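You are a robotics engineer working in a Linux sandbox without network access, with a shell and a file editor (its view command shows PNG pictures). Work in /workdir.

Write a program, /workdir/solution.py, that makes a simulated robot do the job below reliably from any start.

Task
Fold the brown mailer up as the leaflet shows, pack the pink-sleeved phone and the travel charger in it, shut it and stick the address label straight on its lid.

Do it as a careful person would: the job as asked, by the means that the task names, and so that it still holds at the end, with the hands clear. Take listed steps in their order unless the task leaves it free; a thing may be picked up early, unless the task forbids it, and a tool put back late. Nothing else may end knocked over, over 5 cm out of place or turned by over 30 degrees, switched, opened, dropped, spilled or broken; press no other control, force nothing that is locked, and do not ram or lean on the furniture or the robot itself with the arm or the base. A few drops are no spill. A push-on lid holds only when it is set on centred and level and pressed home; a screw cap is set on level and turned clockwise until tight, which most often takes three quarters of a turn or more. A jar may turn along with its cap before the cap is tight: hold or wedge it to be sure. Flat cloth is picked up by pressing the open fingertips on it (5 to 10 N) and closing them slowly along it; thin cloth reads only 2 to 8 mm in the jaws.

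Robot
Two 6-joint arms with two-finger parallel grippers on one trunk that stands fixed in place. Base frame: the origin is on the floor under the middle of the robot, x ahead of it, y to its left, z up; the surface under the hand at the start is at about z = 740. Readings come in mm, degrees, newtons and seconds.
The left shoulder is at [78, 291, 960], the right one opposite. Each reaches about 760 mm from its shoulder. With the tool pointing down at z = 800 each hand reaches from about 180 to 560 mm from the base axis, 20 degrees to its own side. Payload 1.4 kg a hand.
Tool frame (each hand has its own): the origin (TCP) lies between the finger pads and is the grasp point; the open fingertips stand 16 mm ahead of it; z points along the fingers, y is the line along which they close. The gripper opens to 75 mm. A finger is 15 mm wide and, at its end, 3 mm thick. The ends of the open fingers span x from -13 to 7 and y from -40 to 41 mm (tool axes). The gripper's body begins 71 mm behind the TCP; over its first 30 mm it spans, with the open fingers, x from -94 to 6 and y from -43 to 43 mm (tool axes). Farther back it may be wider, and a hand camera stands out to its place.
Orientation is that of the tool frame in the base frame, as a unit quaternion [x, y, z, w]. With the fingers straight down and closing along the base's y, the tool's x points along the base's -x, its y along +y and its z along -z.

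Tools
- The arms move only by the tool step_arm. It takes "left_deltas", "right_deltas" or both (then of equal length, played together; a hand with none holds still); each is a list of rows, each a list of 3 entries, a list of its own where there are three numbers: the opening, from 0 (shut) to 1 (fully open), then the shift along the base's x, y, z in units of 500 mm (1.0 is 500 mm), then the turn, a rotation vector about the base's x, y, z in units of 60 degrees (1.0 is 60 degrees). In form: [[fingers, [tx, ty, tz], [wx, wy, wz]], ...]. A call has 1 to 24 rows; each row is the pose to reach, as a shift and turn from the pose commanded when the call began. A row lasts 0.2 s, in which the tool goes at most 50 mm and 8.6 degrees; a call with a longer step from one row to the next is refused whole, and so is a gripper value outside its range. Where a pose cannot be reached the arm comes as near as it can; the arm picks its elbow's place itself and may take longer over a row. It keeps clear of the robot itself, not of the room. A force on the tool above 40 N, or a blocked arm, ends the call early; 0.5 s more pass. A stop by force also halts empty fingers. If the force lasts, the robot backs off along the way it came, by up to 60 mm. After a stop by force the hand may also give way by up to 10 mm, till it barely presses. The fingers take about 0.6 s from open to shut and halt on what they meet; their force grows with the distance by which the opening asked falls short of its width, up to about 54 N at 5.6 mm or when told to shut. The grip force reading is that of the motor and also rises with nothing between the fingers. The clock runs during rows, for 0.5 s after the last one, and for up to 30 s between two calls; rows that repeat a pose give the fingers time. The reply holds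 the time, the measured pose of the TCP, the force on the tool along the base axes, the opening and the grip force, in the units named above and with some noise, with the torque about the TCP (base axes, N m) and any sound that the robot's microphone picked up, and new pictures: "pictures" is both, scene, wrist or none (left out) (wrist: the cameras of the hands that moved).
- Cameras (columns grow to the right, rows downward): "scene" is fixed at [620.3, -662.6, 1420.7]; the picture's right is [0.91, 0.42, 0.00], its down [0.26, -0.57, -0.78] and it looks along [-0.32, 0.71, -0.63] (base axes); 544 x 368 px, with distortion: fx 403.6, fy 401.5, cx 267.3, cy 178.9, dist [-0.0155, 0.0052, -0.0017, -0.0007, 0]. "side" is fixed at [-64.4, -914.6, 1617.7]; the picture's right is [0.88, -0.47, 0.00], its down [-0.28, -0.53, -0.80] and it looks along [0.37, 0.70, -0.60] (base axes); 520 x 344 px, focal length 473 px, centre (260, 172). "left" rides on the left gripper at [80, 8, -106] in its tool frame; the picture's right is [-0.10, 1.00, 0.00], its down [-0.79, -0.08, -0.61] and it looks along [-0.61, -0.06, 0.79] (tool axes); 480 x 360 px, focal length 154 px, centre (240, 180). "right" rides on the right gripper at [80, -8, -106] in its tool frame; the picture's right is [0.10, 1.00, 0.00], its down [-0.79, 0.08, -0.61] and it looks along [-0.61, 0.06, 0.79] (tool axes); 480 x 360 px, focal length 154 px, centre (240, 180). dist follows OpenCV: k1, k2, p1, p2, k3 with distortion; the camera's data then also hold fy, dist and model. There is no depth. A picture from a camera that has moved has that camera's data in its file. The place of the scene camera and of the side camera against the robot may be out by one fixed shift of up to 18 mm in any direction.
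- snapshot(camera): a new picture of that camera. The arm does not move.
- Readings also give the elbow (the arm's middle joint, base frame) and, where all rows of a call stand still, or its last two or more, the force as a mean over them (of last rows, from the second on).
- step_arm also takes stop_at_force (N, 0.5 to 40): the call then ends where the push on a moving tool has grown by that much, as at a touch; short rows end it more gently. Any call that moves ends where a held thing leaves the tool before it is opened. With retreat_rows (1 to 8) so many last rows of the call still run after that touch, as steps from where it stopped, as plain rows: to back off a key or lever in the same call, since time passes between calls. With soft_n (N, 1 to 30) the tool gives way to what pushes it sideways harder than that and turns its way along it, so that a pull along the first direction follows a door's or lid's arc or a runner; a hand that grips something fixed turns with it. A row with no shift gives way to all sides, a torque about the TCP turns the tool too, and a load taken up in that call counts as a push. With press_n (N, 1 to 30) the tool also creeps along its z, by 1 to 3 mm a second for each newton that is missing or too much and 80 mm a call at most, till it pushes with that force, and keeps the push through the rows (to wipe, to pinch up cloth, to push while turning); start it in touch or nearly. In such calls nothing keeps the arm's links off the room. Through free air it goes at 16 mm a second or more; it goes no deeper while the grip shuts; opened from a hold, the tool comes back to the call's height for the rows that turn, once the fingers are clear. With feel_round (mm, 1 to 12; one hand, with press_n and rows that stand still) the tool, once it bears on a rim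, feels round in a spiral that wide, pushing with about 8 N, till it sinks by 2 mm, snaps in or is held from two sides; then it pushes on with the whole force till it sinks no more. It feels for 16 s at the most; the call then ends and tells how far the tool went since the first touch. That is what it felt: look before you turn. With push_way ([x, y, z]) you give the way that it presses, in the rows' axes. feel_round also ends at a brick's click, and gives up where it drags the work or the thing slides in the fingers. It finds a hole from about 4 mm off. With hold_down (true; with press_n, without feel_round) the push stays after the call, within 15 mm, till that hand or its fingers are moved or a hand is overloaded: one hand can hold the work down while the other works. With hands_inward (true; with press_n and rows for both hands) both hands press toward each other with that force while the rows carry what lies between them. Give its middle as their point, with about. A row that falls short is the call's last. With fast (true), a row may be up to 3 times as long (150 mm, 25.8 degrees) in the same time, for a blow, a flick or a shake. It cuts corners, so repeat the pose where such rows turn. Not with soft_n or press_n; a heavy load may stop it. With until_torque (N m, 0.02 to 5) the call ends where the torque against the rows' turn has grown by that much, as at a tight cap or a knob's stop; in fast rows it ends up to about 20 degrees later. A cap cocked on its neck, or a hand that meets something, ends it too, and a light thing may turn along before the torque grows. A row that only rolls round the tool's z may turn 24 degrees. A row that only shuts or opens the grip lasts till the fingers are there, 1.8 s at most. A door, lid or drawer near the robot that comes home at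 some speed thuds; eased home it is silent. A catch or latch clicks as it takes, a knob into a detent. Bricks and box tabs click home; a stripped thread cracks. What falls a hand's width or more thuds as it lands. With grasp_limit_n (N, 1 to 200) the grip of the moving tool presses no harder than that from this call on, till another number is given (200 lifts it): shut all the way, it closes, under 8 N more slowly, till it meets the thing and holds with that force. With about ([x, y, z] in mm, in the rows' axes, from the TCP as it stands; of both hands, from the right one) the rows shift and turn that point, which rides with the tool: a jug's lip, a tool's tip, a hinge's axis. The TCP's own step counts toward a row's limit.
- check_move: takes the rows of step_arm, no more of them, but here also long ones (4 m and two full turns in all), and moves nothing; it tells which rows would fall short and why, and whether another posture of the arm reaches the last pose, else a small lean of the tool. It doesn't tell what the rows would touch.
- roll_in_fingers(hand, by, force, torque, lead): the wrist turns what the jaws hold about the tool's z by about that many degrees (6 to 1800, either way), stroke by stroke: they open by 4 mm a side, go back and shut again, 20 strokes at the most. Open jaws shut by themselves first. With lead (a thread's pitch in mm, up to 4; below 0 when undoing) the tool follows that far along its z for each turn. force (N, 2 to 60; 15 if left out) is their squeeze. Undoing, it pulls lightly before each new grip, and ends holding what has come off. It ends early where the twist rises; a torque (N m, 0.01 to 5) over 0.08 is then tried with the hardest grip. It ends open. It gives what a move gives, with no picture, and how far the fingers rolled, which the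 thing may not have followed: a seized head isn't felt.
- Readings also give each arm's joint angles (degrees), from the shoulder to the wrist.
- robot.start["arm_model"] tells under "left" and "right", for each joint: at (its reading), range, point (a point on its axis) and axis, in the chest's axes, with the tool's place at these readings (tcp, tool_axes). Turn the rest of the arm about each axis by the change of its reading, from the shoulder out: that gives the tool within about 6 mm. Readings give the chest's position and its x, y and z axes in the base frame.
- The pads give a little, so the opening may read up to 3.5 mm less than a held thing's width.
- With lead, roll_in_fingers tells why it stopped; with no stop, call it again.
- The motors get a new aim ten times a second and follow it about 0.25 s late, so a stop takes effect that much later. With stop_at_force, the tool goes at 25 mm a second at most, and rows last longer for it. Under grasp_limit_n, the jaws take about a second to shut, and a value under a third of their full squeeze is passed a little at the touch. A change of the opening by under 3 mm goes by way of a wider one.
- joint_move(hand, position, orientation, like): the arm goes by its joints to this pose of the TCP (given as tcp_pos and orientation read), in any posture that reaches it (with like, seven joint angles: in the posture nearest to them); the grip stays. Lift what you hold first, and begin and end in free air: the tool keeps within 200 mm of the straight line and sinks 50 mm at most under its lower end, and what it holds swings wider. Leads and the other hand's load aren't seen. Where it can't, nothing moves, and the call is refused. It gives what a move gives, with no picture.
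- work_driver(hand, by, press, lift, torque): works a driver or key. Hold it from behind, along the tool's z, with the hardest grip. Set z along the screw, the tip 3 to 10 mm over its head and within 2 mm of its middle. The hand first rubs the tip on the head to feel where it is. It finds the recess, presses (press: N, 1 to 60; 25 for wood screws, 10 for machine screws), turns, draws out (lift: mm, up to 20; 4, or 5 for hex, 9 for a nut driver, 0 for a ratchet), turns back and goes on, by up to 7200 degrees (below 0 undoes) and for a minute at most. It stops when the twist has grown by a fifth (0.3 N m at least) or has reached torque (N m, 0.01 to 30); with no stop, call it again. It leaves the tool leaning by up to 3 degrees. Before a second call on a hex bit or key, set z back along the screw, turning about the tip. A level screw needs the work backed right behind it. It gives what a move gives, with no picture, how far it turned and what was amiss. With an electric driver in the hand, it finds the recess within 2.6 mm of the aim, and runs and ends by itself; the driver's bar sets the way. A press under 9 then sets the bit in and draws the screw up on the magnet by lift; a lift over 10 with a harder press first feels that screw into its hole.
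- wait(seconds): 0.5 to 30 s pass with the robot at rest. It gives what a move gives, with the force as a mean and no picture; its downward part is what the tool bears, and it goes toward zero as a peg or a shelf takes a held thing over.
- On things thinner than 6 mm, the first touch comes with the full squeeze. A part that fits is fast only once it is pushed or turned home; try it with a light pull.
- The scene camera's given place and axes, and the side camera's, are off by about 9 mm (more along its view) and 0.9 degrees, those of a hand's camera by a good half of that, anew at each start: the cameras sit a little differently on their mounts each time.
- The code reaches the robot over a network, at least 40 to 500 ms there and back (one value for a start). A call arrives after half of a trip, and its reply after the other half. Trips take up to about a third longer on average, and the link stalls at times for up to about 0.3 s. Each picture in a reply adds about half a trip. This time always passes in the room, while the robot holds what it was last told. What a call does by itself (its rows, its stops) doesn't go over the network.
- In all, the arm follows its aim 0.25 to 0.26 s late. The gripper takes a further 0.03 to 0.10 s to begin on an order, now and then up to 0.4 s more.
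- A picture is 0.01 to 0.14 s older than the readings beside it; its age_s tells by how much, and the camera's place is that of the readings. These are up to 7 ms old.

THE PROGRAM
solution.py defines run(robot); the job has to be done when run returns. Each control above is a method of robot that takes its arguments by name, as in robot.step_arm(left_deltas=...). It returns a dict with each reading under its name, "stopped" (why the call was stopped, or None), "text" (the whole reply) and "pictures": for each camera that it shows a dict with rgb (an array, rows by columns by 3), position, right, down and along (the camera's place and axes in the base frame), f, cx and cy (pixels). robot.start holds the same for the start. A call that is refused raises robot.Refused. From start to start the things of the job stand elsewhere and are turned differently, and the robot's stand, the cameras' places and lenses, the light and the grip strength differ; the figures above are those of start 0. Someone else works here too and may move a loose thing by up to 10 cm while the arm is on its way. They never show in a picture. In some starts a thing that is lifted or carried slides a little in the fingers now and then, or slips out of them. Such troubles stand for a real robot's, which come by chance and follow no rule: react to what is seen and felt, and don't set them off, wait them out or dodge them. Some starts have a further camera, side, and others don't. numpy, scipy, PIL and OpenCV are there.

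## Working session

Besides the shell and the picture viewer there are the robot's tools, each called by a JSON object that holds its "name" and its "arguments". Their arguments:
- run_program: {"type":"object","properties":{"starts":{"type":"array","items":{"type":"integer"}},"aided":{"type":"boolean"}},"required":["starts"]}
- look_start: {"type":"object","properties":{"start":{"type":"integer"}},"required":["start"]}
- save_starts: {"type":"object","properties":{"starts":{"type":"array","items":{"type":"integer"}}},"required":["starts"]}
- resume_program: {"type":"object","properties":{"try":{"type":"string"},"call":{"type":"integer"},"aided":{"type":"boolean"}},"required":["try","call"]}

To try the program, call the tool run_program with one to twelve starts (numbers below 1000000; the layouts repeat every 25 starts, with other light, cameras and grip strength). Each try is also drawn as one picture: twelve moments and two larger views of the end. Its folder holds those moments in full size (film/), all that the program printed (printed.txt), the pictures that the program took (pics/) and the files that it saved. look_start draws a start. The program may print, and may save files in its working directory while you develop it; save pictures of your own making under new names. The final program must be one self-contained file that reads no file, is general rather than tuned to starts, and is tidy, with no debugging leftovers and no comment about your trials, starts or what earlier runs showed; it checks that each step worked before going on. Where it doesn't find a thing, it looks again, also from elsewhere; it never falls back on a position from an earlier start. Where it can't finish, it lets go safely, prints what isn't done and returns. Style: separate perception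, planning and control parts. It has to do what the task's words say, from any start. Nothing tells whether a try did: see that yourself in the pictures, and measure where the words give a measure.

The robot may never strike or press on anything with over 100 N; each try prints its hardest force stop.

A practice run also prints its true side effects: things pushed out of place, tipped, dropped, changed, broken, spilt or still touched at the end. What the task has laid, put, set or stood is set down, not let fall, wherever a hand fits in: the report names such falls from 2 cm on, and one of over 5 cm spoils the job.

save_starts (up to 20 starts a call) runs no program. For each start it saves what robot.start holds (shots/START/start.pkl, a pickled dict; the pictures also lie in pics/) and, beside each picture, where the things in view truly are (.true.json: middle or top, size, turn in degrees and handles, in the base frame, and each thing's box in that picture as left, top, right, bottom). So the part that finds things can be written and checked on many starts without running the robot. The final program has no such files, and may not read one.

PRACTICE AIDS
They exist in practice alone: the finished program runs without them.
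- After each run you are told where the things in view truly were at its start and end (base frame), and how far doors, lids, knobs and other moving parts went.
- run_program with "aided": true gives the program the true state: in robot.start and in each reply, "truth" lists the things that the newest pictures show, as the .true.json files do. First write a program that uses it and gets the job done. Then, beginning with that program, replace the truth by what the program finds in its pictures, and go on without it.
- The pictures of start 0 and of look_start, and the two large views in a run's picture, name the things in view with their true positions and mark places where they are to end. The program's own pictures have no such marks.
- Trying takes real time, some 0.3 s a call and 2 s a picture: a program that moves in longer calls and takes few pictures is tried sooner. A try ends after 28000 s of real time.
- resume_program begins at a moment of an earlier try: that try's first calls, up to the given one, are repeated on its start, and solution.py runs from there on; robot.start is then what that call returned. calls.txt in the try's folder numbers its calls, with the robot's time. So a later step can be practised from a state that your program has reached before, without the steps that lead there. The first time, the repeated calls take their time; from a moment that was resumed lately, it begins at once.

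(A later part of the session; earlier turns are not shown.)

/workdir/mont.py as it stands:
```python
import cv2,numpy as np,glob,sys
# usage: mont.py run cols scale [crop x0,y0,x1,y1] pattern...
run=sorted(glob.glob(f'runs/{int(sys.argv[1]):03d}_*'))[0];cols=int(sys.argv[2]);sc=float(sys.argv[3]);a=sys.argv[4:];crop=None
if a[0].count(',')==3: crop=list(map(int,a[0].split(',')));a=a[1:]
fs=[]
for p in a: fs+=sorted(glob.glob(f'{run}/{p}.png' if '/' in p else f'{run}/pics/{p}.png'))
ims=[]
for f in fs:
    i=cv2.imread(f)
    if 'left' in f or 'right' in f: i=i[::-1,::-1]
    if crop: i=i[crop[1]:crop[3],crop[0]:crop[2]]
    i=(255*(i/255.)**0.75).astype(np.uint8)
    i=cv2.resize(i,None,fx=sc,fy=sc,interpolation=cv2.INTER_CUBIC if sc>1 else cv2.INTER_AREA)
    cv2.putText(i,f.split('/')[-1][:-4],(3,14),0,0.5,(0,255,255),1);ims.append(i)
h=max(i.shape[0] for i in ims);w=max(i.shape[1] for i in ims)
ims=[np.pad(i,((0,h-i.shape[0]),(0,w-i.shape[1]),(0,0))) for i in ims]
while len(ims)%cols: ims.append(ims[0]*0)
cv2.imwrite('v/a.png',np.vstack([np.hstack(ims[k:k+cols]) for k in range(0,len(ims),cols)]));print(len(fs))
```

{"name": "resume_program", "arguments": {"try": "067_start2", "call": 401, "aided": true}}

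```text
start 2: the program ran to its end; ended at 993 s after 24 calls; force stops 0; side effects: post label is still touched; picture: runs/068_start2/film.png
truly, at the start (base frame, mm): brown mailer middle [395.0, -31.0, 741.0], turned -90.0 degrees; pink-sleeved phone middle [289.0, 353.0, 748.0], turned 93.0 degrees; brown mailer inside top [399.0, -31.0, 743.0], turned -90.0 degrees; travel charger middle [466.0, 368.0, 749.0], turned -29.0 degrees; address label middle [326.0, -352.0, 815.0], turned -87.0 degrees; brown mailer front wall middle [310.0, -31.0, 741.0], turned to 0.0 degrees (shut 90.0, open 0.0); brown mailer right front ear middle [311.0, -151.0, 741.0], turned to -0.0 degrees (shut 90.0, open 0.0); brown mailer right outer wall middle [396.0, -159.0, 741.0], turned to -0.0 degrees (shut 90.0, open 0.0); brown mailer right wall top middle [396.0, -191.0, 741.0], turned to 0.0 degrees (shut 90.0, open 0.0); brown mailer left front ear middle [311.0, 88.0, 741.0], turned to -0.0 degrees (shut 90.0, open 0.0); brown mailer right inner wall middle [396.0, -223.0, 741.0], turned to 0.0 degrees (shut 90.0, open 0.0); brown mailer back wall middle [481.0, -31.0, 741.0], turned to -0.0 degrees (shut 90.0, open 0.0); brown mailer left inner wall middle [395.0, 161.0, 741.0], turned to 0.0 degrees (shut 90.0, open 0.0); brown mailer right back ear middle [480.0, -151.0, 741.0], turned to 0.0 degrees (shut 90.0, open 0.0); brown mailer left wall top middle [395.0, 129.0, 741.0], turned to 0.0 degrees (shut 90.0, open 0.0); brown mailer left outer wall middle [395.0, 96.0, 741.0], turned to -0.0 degrees (shut 90.0, open 0.0)
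truly, at the end (base frame, mm): pink-sleeved phone middle [384.0, 6.0, 751.0], turned -88.0 degrees; address label middle [338.0, -352.0, 880.0], turned -87.0 degrees; brown mailer right wall top middle [392.0, -92.0, 800.0], turned to 83.7 degrees (shut 90.0, open 0.0); label feeder middle [369.0, -350.0, 777.0], turned -87.0 degrees; brown mailer right outer wall middle [392.0, -95.0, 771.0], turned to 89.5 degrees (shut 90.0, open 0.0); brown mailer right inner wall middle [391.0, -88.0, 772.0], turned to 95.5 degrees (shut 90.0, open 0.0); brown mailer right lid wing middle [392.0, -83.0, 776.0], turned to 92.2 degrees (shut 90.0, open 0.0); brown mailer front wall middle [330.0, 1.0, 770.0], turned to 89.1 degrees (shut 90.0, open 0.0); brown mailer tuck flap middle [334.0, 1.0, 769.0], turned to 87.5 degrees (shut 90.0, open 0.0); brown mailer lid middle [388.0, 3.0, 797.0], turned to 91.9 degrees (shut 90.0, open 0.0); brown mailer back wall middle [444.0, 6.0, 771.0], turned to 90.5 degrees (shut 90.0, open 0.0); brown mailer left lid wing middle [385.0, 89.0, 776.0], turned to 92.6 degrees (shut 90.0, open 0.0); brown mailer left wall top middle [383.0, 98.0, 800.0], turned to 87.1 degrees (shut 90.0, open 0.0); brown mailer left inner wall middle [383.0, 95.0, 771.0], turned to 92.1 degrees (shut 90.0, open 0.0); brown mailer left outer wall middle [383.0, 102.0, 771.0], turned to 89.5 degrees (shut 90.0, open 0.0); pink polishing cloth middle [590.0, -394.0, 758.0]
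truly, parts that move: brown mailer front wall turns from 90 (shut) to 0 (open) degrees: 0 at the start, 0 to 89.1 on the way, 89.1 at the end; brown mailer right front ear turns from 90 (shut) to 0 (open) degrees: -0 at the start, -0 to 89.5 on the way, 89.5 at the end; brown mailer right outer wall turns from 90 (shut) to 0 (open) degrees: -0 at the start, -0 to 89.5 on the way, 89.5 at the end; brown mailer right wall top turns from 90 (shut) to 0 (open) degrees: 0 at the start, 0 to 83.8 on the way, 83.7 at the end; brown mailer left front ear turns from 90 (shut) to 0 (open) degrees: -0 at the start, -0 to -0 on the way, -0 at the end; brown mailer right inner wall turns from 90 (shut) to 0 (open) degrees: 0 at the start, 0 to 95.5 on the way, 95.5 at the end; brown mailer back wall turns from 90 (shut) to 0 (open) degrees: -0 at the start, -0 to 90.5 on the way, 90.5 at the end; brown mailer left inner wall turns from 90 (shut) to 0 (open) degrees: 0 at the start, 0 to 92.1 on the way, 92.1 at the end
before | 387,3,741 -87 t0 fw=89 row=90 rwt=84 riw=96 bw=90 liw=92 lwt=87 low=90 llw=93 lid=92 rlw=92 tf=88
    [ -1.  -19.4  75.8] 50.0 {'centre': [326.0, -352.0, 815.0], 'yaw': -87.0, 'tilt': 0, 'foot_top_z': [814.0, 816.0]}
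under | fw=89 row=90 rwt=84 riw=96 bw=90 liw=92 lwt=87 low=90 llw=93 lid=92 rlw=92 tf=88
    [ -1.2 -11.1  80.6] 49.9 {'centre': [327.0, -352.0, 821.0], 'yaw': -87.0, 'tilt': 0, 'foot_top_z': [815.0, 827.0]}
raised | fw=89 row=90 rwt=84 riw=96 bw=90 liw=92 lwt=87 low=90 llw=93 lid=92 rlw=92 tf=88
    [-0.9 -6.2 90.6] 40.3 {'centre': [332.0, -352.0, 827.0], 'yaw': -87.0, 'tilt': 1, 'foot_top_z': [815.0, 838.0]}
shut | fw=89 row=90 rwt=84 riw=96 bw=90 liw=92 lwt=87 low=90 llw=93 lid=92 rlw=92 tf=88
    [ -0.9 -20.7  85.3] 0.4 {'centre': [334.0, -352.0, 827.0], 'yaw': -87.0, 'tilt': 0, 'foot_top_z': [815.0, 840.0]}
CP g 419
peel | fw=89 row=90 rwt=84 riw=96 bw=90 liw=92 lwt=87 low=90 llw=93 lid=92 rlw=92 tf=88
    [ -0.5 -11.7 127.2] 0.4 {'centre': [332.0, -352.0, 848.0], 'yaw': -87.0, 'tilt': 58, 'foot_top_z': [815.0, 882.0]}
up | fw=89 row=90 rwt=84 riw=96 bw=90 liw=92 lwt=87 low=90 llw=93 lid=92 rlw=92 tf=88
    [ -0.7   0.7 161.3] 0.4 {'centre': [338.0, -352.0, 880.0], 'yaw': -87.0, 'tilt': 67, 'foot_top_z': [843.0, 916.0]}
CP u 425
calls 425 real 43
```

```bash
cd /workdir && python3 mont.py 68 4 1.45 '70,90,400,330' '*_left' '*_right'
```

```text
13
```

View /workdir/v/a.png

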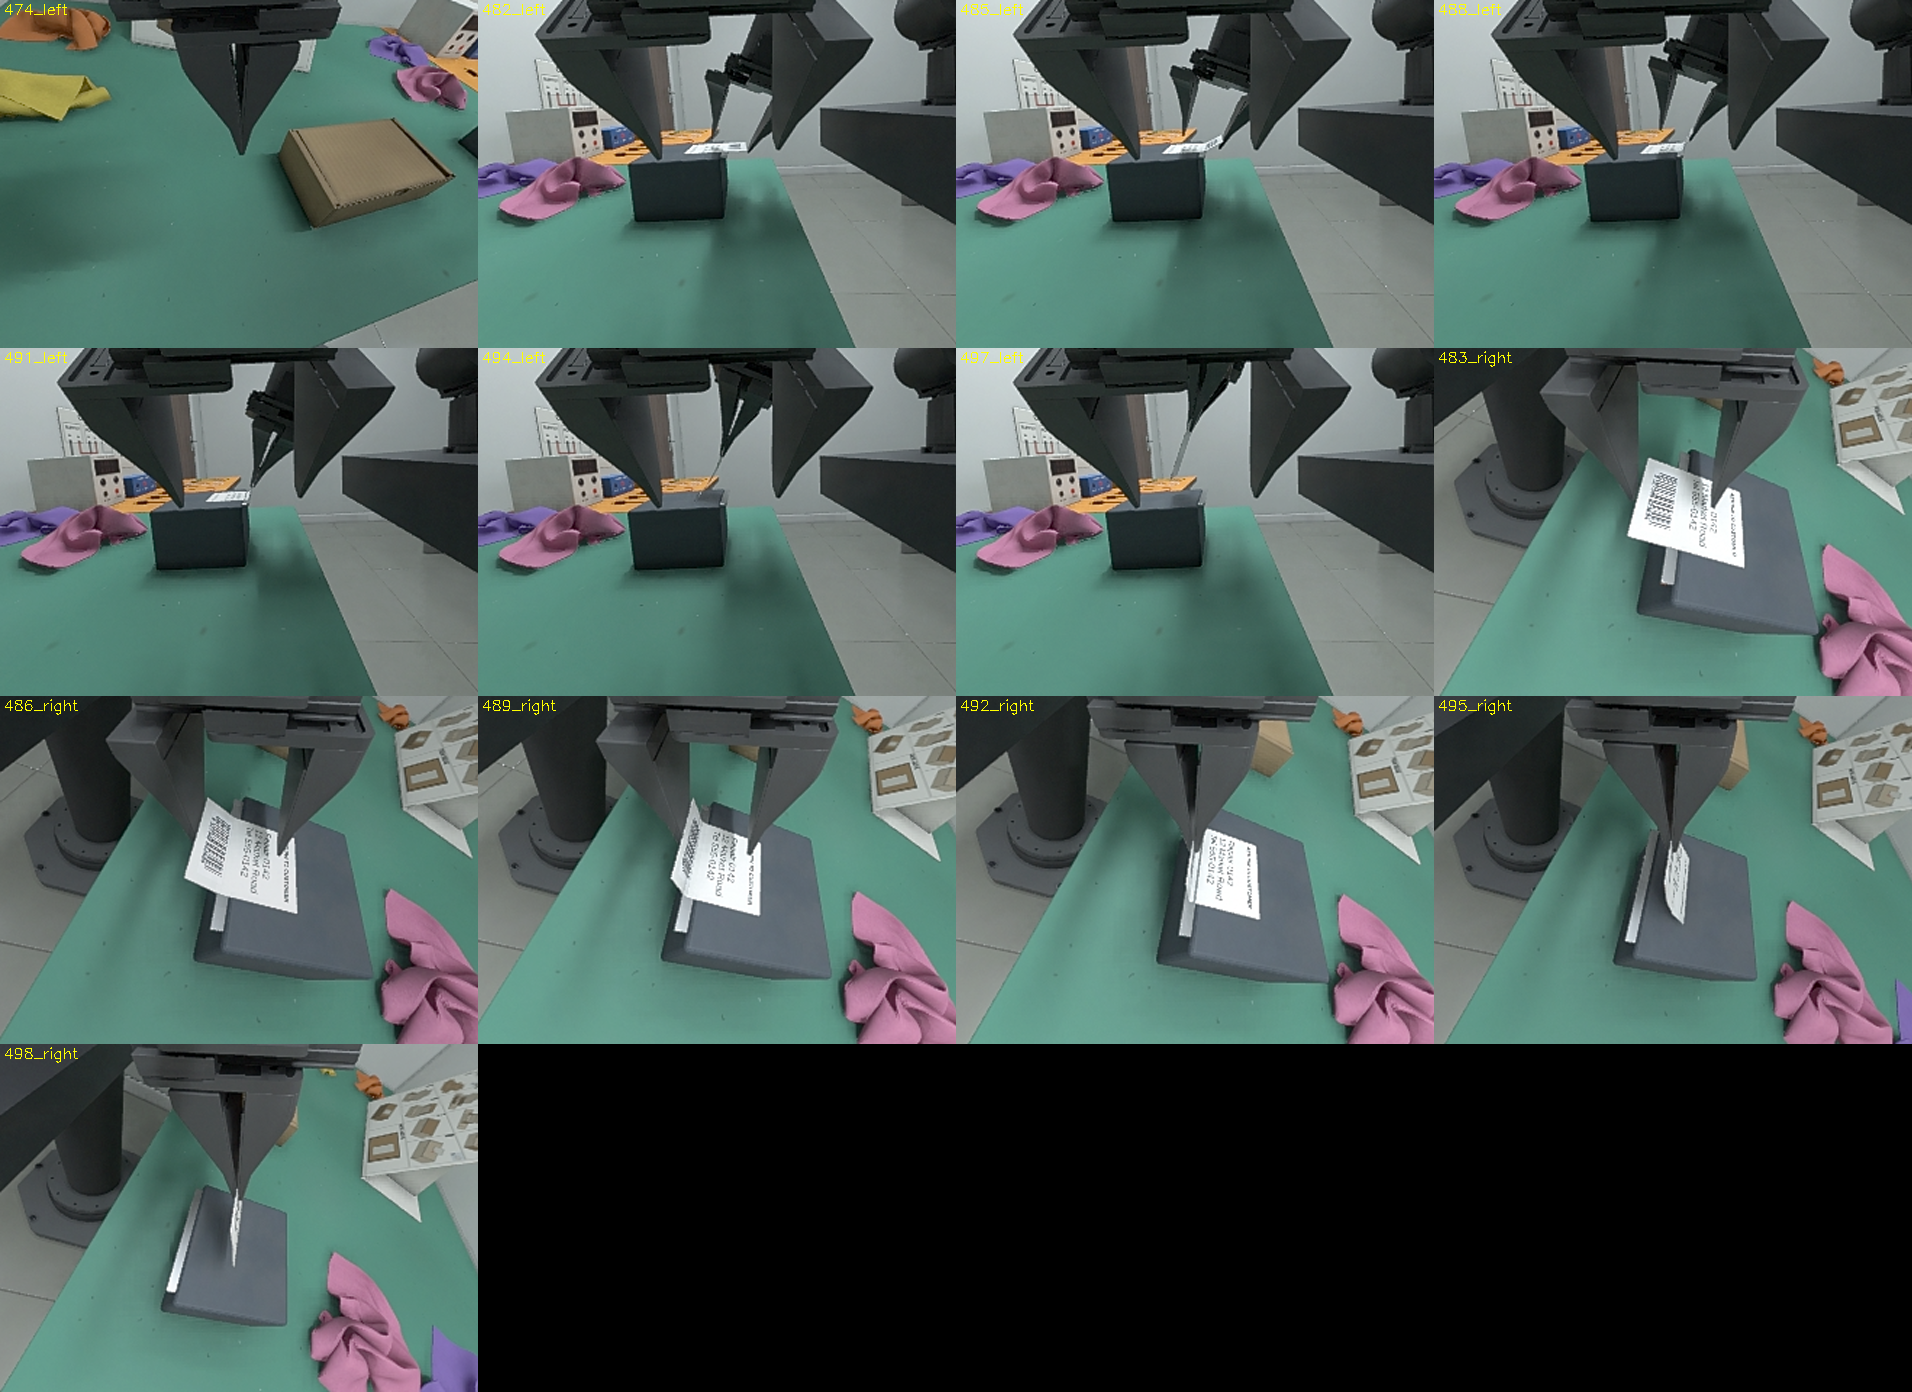

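```bash
cd /workdir && wc -l src/*.py && cat mk.py
```

```text
   91 src/00_head.py
   90 src/10_model.py
  213 src/20_see.py
  305 src/30_arm.py
   78 src/40_plan.py
  104 src/45_route.py
  355 src/50_job.py
   68 src/ctl0.py
   64 src/dev.py
   13 src/e1.py
   17 src/e2.py
   16 src/e3.py
   17 src/e4.py
   25 src/e5.py
   21 src/e6.py
   16 src/x1.py
   21 src/x10.py
   15 src/x11.py
   24 src/x12.py
   15 src/x13.py
   16 src/x14.py
    8 src/x15.py
    5 src/x16.py
    3 src/x17.py
   11 src/x18.py
    6 src/x19.py
   15 src/x2.py
   10 src/x20.py
   26 src/x21.py
    6 src/x22.py
    4 src/x23.py
   14 src/x24.py
   12 src/x3.py
   17 src/x4.py
   19 src/x5.py
    9 src/x6.py
   20 src/x7.py
   21 src/x8.py
   19 src/x9.py
 1809 total
import sys,glob,pickle,zlib,base64
# mk.py EXP [RUN CP]: build solution.py from the modules, the dev harness and an experiment
src=''.join(open(f).read() for f in sorted(glob.glob('src/[0-9]*.py')))
if sys.argv[1]!='final':
    st,n='',0
    if len(sys.argv)>2:
        r=sys.argv[2].split('_');d=sorted(glob.glob(f'runs/{int(r[0]):03d}_*{r[1] if r[1:] else ""}'))[0];b=open(f'{d}/cp_{sys.argv[3]}.pkl','rb').read();st=base64.b64encode(zlib.compress(b)).decode();n=pickle.loads(b)['n'];print('resume',d[5:],n)
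    src+=open('src/dev.py').read()+f'\nSTATE="{st}"\nN0={n}\n'+open(f'src/{sys.argv[1]}.py').read()
compile(src,'solution.py','exec');open('solution.py','w').write(src)
```

```bash
cd /workdir && cat src/00_head.py src/10_model.py src/20_see.py
```

```text
"""Fold a roll-end mailer, pack a phone and a charger in it, shut it and label it.

Parts: geometry, the mailer's model, perception, arm control, planning, the job's steps.
Units are mm and degrees. Poses are 4x4 matrices. The mailer's own frame has its origin on the
table under the middle of the base, u toward its right side wall, v toward the lid, z up.
"""
import re
from collections import namedtuple

import cv2
import numpy as np
from scipy.optimize import least_squares
from scipy.spatial.transform import Rotation

# ============================================================================ geometry

TABLE_Z = 740.0
HANDS = ("left", "right")
SIDE_HAND = {-1: "left", 1: "right"}


def sind(a):
    return np.sin(np.radians(a))


def cosd(a):
    return np.cos(np.radians(a))


def wrap(angle, period=360.0):
    return (angle + period / 2) % period - period / 2


def unit(v):
    v = np.asarray(v, float)
    return v / np.maximum(np.linalg.norm(v, axis=-1, keepdims=True), 1e-12)


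def turn(vector):
    """Pose that turns by a rotation vector."""
    pose = np.eye(4)
    pose[:3, :3] = cv2.Rodrigues(np.radians(np.asarray(vector, float)))[0]
    return pose


def turn_of(pose):
    return np.degrees(cv2.Rodrigues(np.ascontiguousarray(pose[:3, :3]))[0][:, 0])


def rx(a):
    return turn((a, 0, 0))


def ry(a):
    return turn((0, a, 0))


def rz(a):
    return turn((0, 0, a))


def shift(x, y, z):
    pose = np.eye(4)
    pose[:3, 3] = x, y, z
    return pose


def inv(pose):
    out = np.eye(4)
    out[:3, :3] = pose[:3, :3].T
    out[:3, 3] = -pose[:3, :3].T @ pose[:3, 3]
    return out


def apply(pose, points):
    return np.asarray(points, float) @ pose[:3, :3].T + pose[:3, 3]


def on_table(x, y, yaw):
    return shift(x, y, TABLE_Z) @ rz(yaw)


def yaw_of(pose):
    return np.degrees(np.arctan2(pose[1, 0], pose[0, 0]))


def nudge(error, about):
    """Pose change made of a shift error[:3] and a turn error[3:] about a point."""
    return shift(*(about + error[:3])) @ turn(error[3:]) @ shift(*-about)


# ============================================================================ the mailer's model

CARD = 3.0
HALF_U, HALF_V = 98.2, 56.5
WALL, WALL_TOP, INNER = 58.1, 6.8, 56.5
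EAR_U, WING_U = 94.8, 87.0
LID, TUCK = 109.6, 53.0


class Panel:
    """One panel. In its frame x runs along its crease, y away from it, z out of its inner face."""

    def __init__(self, parent, origin, direction, outline, holes=()):
        self.parent = parent
        self.mount = shift(*origin, 0) @ rz(direction)
        outline = np.array(outline, float)
        if cv2.contourArea(outline.astype(np.float32), True) < 0:
            outline = outline[::-1]
        self.outline = np.c_[outline, np.zeros(len(outline))]
        self.holes = [np.c_[h, np.zeros(len(h))] for h in holes]
        points, normals = [], []
        for ring in [self.outline] + self.holes:
            for a, b in zip(ring, np.roll(ring, -1, axis=0)):
                count = int(np.linalg.norm(b - a) / 5)
                for k in range(count):
                    points.append(a + (b - a) * (k + 1) / (count + 1))
                    normals.append(unit((b[1] - a[1], a[0] - b[0], 0)))
        self.points, self.normals = np.array(points), np.array(normals)


def mirrored(half):
    return list(half) + [(-x, y) for x, y in half[::-1]]


def build_panels():
    ear = [(3, 0), (4, 49), (7, 52), (39, 52), (54, 28), (56, 0)]
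    wing = [(3.5, 0), (8, 12), (17, 24), (31, 36), (50, 48), (86, 48), (103.5, 0)]
    inner = [(55, 0), (51, INNER), (41, INNER), (39, INNER + 2.5), (21, INNER + 2.5), (19, INNER)]
    notch = [(11, WALL), (9.5, WALL - 5.5), (5.5, WALL - 9.5), (0.1, WALL - 11)]
    tuck = [(82, 0), (82, 33), (79.3, 43), (72, 50.3), (62, TUCK)]
    slots = [[(u - 2.3, v - 12), (u - 2.3, v + 12), (u + 2.3, v + 12), (u + 2.3, v - 12)]
             for u in (-91.4, 91.4) for v in (-30, 30)]
    panels = {
        "base": Panel(None, (0, 0), 0, mirrored([(HALF_U, -HALF_V), (HALF_U, HALF_V)]), slots),
        "front": Panel("base", (0, -HALF_V), 180, mirrored([(EAR_U, 0), (EAR_U, WALL)] + notch)),
        "back": Panel("base", (0, HALF_V), 0, mirrored([(EAR_U, 0), (EAR_U, WALL)])),
        "lid": Panel("back", (0, WALL), 0, mirrored([(WING_U, 0), (WING_U, LID)])),
        "tuck": Panel("lid", (0, LID), 0, mirrored(tuck)),
    }
    for side in (-1, 1):
        def flap(parent, along, reach, outline):
            return Panel(parent, (along * reach, 0), -90 * along, [(-along * x, y) for x, y in outline])
        panels["front_ear", side] = flap("front", -side, EAR_U, ear)
        panels["back_ear", side] = flap("back", side, EAR_U, ear)
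        panels["wing", side] = flap("lid", side, WING_U, wing)
        panels["outer", side] = Panel("base", (side * HALF_U, 0), -90 * side, mirrored([(58, 0), (58, WALL)]))
        panels["top", side] = Panel(("outer", side), (0, WALL), 0, mirrored([(55, 0), (55, WALL_TOP)]))
        panels["inner", side] = Panel(("top", side), (0, WALL_TOP), 0, mirrored(inner))
    return panels


PANELS = build_panels()


class Mailer:
    """Where the mailer lies (x, y, yaw) and how far each crease is folded."""

    def __init__(self, place, folds=None):
        self.place = np.array(place, float)
        self.folds = {name: 0.0 for name in PANELS if name != "base"}
        self.folds.update(folds or {})

    def copy(self):
        return Mailer(self.place, self.folds)

    @property
    def pose(self):
        return on_table(*self.place)

    def frames(self, base=None):
        """Pose of each panel, with the mailer's own frame at `base`."""
        frames = {"base": (self.pose if base is None else base) @ shift(0, 0, CARD / 2)}
        for name, angle in self.folds.items():
            frames[name] = frames[PANELS[name].parent] @ PANELS[name].mount @ rx(angle)
        return frames

    def outlines(self):
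        return [apply(frame, PANELS[name].outline) for name, frame in self.frames().items()]


# ============================================================================ perception

MAT_TINT = np.array([-0.52, -0.16])     # log(R/G), log(B/G) once grey is neutral
CARD_TINT = np.array([0.17, -0.26])
SEEN_FINGERTIPS = np.array([[6.9, -39.2, 16.0], [6.9, 39.2, 16.0]])    # open gripper, tool frame


class View:
    """One picture with its camera's pose, and how much each pixel looks like card or mat."""

    def __init__(self, name, picture):
        self.name = name
        self.rgb = np.ascontiguousarray(picture["rgb"])
        self.height, self.width = self.rgb.shape[:2]
        self.focal = np.array([picture["f"], picture.get("fy", picture["f"])], float)
        self.centre = np.array([picture["cx"], picture["cy"]], float) - 0.5
        self.dist = np.array(picture.get("dist", np.zeros(5)), float)
        self.pose = shift(*picture["position"])
        axes = np.column_stack([picture["right"], picture["down"], picture["along"]])
        self.pose[:3, :3] = Rotation.from_matrix(axes).as_matrix()
        self.pivot = self.pose[:3, 3].copy()
        self.slack = np.array([12.0] * 3 + [0.9] * 3)
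        self._classify()

    def _classify(self):
        smooth = cv2.GaussianBlur(self.rgb.astype(np.float32), (0, 0), 0.7) + 2
        tint = np.log(smooth[..., [0, 2]] / smooth[..., 1:2])
        green = (tint[..., 0] < -0.4) & (np.abs(tint[..., 1] + 0.15) < 0.2) & (smooth[..., 1] > 45)
        seen = green.sum() > 1500
        self.tint = tint - (np.median(tint[green], axis=0) - MAT_TINT if seen else (-0.05, 0.0))
        self.light = smooth[..., 1] / (np.percentile(smooth[..., 1][green], 70) if seen else 125.0)
        self.red = self.rgb[..., 0].astype(np.float32)
        off_card = np.linalg.norm(self.tint - CARD_TINT, axis=-1)
        self.card = np.clip((0.24 - off_card) / 0.12, 0, 1).astype(np.float32)
        self.mat = np.clip((-0.17 - self.tint[..., 0]) / 0.16, 0, 1).astype(np.float32)
        self.grey = np.linalg.norm(self.tint, axis=-1) < 0.13
        self.backdrop = np.maximum(self.mat, self.grey & (self.light > 0.75)).astype(np.float32)

    def pixels(self, local):
        xy = local[..., :2] / np.maximum(local[..., 2:], 1e-3)
        if self.dist.any():
            k1, k2, p1, p2, k3 = self.dist
            x, y = np.moveaxis(np.clip(xy, -1.5, 1.5), -1, 0)
            r2 = x * x + y * y
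            gain = 1 + r2 * (k1 + r2 * (k2 + r2 * k3))
            xy = np.stack([x * gain + 2 * p1 * x * y + p2 * (r2 + 2 * x * x),
                           y * gain + p1 * (r2 + 2 * y * y) + 2 * p2 * x * y], -1)
        return xy * self.focal + self.centre

    def project(self, points, pose=None):
        return self.pixels(apply(inv(self.pose if pose is None else pose), points))

    def sees(self, points, margin=2):
        local = apply(inv(self.pose), points)
        px = self.pixels(local)
        return (local[..., 2] > 10) & (px >= margin).all(-1) & (px < np.array([self.width, self.height]) - margin - 1).all(-1)

    def onto_plane(self, pixels, z):
        """Where the rays through these pixels meet the level plane at height z."""
        matrix = np.array([[self.focal[0], 0, self.centre[0]], [0, self.focal[1], self.centre[1]], [0, 0, 1]])
        xy = cv2.undistortPoints(np.asarray(pixels, float).reshape(-1, 1, 2), matrix, self.dist)[:, 0]
        rays = np.c_[xy, np.ones(len(xy))] @ self.pose[:3, :3].T
        return self.pose[:3, 3] + rays * ((z - self.pose[2, 3]) / np.minimum(rays[:, 2:], -1e-3))

    def sample(self, image, pixels):
        pixels = np.clip(pixels, -1e4, 1e4).astype(np.float32)
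        grid = pixels if pixels.ndim == 3 else pixels[None]
        values = cv2.remap(image.astype(np.float32), grid[..., 0], grid[..., 1], cv2.INTER_LINEAR)
        return values if pixels.ndim == 3 else values[0]

    def fill(self, mask, polygon, value=1):
        """Paint a polygon given in space, cut off at the camera."""
        local = apply(inv(self.pose), polygon)
        kept = []
        for a, b in zip(local, np.roll(local, -1, axis=0)):
            if a[2] > 8:
                kept.append(a)
            if (a[2] > 8) != (b[2] > 8):
                kept.append(a + (b - a) * (8 - a[2]) / (b[2] - a[2]))
        if len(kept) > 2:
            cv2.fillPoly(mask, [np.round(self.pixels(np.array(kept)) * 16).astype(np.int32)], value, shift=4)

    def cover(self, mailer):
        """Mask of the pixels where the model puts card."""
        mask = np.zeros((self.height, self.width), np.uint8)
        for name, frame in mailer.frames().items():
            self.fill(mask, apply(frame, PANELS[name].outline))
            for hole in PANELS[name].holes:
                self.fill(mask, apply(frame, hole), 0)
        return mask


class Contour:
    """Points of the model's silhouette in one view, matched to the picture's edges."""

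    def __init__(self, view, mailer, reach):
        self.view = view
        cover = view.cover(mailer)
        self.parts, pixels, normals = [], [], []
        for name, frame in mailer.frames().items():
            panel = PANELS[name]
            points = apply(frame, panel.points)
            outward = panel.normals @ frame[:3, :3].T
            px = view.project(points)
            tangent = unit(view.project(points + np.cross(frame[:3, 2], outward)) - px)
            normal = tangent[:, ::-1] * (1, -1)
            normal *= np.sign(np.sum(normal * (view.project(points + outward) - px), -1, keepdims=True))
            keep = view.sees(points) & (view.sample(cover, px + 1.8 * normal) < 0.3)
            to_camera = unit(view.pose[:3, 3] - points)
            facing = to_camera @ frame[:3, 2]
            lit_rim = (np.sum(to_camera * outward, -1) > 0) & (outward[:, 2] > 0.5)
            local = panel.points + np.outer(np.sign(facing) * np.where(lit_rim, -1, 1), (0, 0, CARD / 2))
            self.parts.append((name, local[keep]))
            pixels.append(view.project(apply(frame, local[keep])))
            normals.append(normal[keep])
        self.normals = np.vstack(normals)
        self.edges, self.found = self._search(np.vstack(pixels), reach)

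    def _search(self, pixels, reach):
        view, count = self.view, len(pixels)
        if count == 0:
            return pixels, np.zeros(0, bool)
        steps = np.arange(-reach - 4, reach + 5)
        line = pixels[:, None] + steps[None, :, None] * self.normals[:, None]
        card, back = view.sample(view.card, line), view.sample(view.backdrop, line)
        score = (card[:, 1:-7] + card[:, 2:-6]) / 2 * np.maximum(back[:, 6:-2], back[:, 8:])
        steps = steps[4:-4]
        best = np.argmax(score * (1 - 0.4 * np.abs(steps) / reach), axis=1)
        found = score[np.arange(count), best] > 0.55
        fine = steps[best][:, None] + np.arange(-3, 3.01, 0.25)
        red = view.sample(view.red, pixels[:, None] + fine[..., None] * self.normals[:, None])
        drop = np.abs(red[:, 4:] - red[:, :-4])
        weight = np.maximum(drop - 0.7 * drop.max(1, keepdims=True), 0) + 1e-6
        offset = np.sum(weight * fine[:, 2:-2], 1) / weight.sum(1)
        return pixels + offset[:, None] * self.normals, found

    def points(self, frames):
        return np.vstack([apply(frames[name], local) for name, local in self.parts])

    def gaps(self, frames, pose):
        """Distance in pixels from each matched model point to its edge."""
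        return np.sum((self.view.project(self.points(frames), pose) - self.edges) * self.normals, -1)[self.found]


class Fit:
    """Adjusts the mailer's place, its folds and the cameras' poses till the model lies on the pictures.

    place_slack, fold_slack and each view's slack are the expected errors of the starting values.
    """

    def __init__(self, views, mailer, place_slack=(5, 5, 2), fold_slack=None, reaches=(20, 12, 7, 4, 3)):
        self.views, self.start = views, mailer
        self.names = list(fold_slack or {})
        self.poses = [view.pose for view in views]
        self.slack = np.concatenate([place_slack, [fold_slack[n] for n in self.names]] + [v.slack for v in views])
        self.slack = np.maximum(self.slack, 1e-3)
        state = np.zeros(len(self.slack))
        for reach in reaches:
            self._adopt(state)
            self.contours = [Contour(view, self.mailer, reach) for view in views]
            state = self._improve(state, max(0.6, reach / 5))
        self._adopt(state)
        gaps = self._gaps(state)
        self.inliers = int(np.sum(np.abs(gaps) < 1.5))
        self.share = self.inliers / max(len(gaps), 1)
        self.fold_doubt = dict(zip(self.names, self.doubt[3:]))

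    def _unpack(self, state):
        mailer = self.start.copy()
        mailer.place += state[:3]
        for name, change in zip(self.names, state[3:]):
            mailer.folds[name] += change
        errors = state[3 + len(self.names):].reshape(-1, 6)
        return mailer, [nudge(e, v.pivot) @ pose for e, v, pose in zip(errors, self.views, self.poses)]

    def _adopt(self, state):
        self.mailer, poses = self._unpack(state)
        for view, pose in zip(self.views, poses):
            view.pose = pose

    def _gaps(self, state):
        mailer, poses = self._unpack(state)
        frames = mailer.frames()
        return np.concatenate([c.gaps(frames, pose) for c, pose in zip(self.contours, poses)])

    def _improve(self, state, scale):
        gaps = self._gaps(state)
        slope = np.column_stack([(self._gaps(state + step) - gaps) / 0.05 for step in 0.05 * np.eye(len(state))])
        change = np.zeros(len(state))
        for width in scale * np.array([4, 3, 2, 1.5, 1, 1]):
            weight = 1 / (1 + ((gaps + slope @ change) / width) ** 2) ** 2 / (2.5 * scale) ** 2
            hessian = slope.T @ (slope * weight[:, None]) + np.diag(self.slack ** -2)
            change = -np.linalg.solve(hessian, slope.T @ (weight * gaps) + state / self.slack ** 2)
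        self.covariance = np.linalg.inv(hessian)
        self.doubt = np.sqrt(np.diag(self.covariance))
        return state + change




def find_fingertips(views):
    """Pixels of both open fingertips: the dark spikes that stay put while the scene behind changes."""
    top, left, zoom = 120, 170, 6
    grey = np.median([view.rgb[top:top + 80, left:left + 140].mean(-1) for view in views], axis=0)
    large = cv2.resize(grey.astype(np.float32), None, fx=zoom, fy=zoom, interpolation=cv2.INTER_CUBIC)
    dark = large < (np.percentile(grey[55:], 8) + np.median(grey[:25])) / 2
    labels = cv2.connectedComponents(dark.astype(np.uint8))[1]
    tips = []
    for half in np.split(labels[-1], 2):
        rows, columns = np.nonzero(labels == np.bincount(half[half > 0], minlength=1).argmax())
        end = rows < rows.min() + 1.5 * zoom
        tips.append(((columns[end].mean() + 0.5) / zoom - 0.5 + left, rows.min() / zoom - 0.5 + top))
    return np.array(tips)
```

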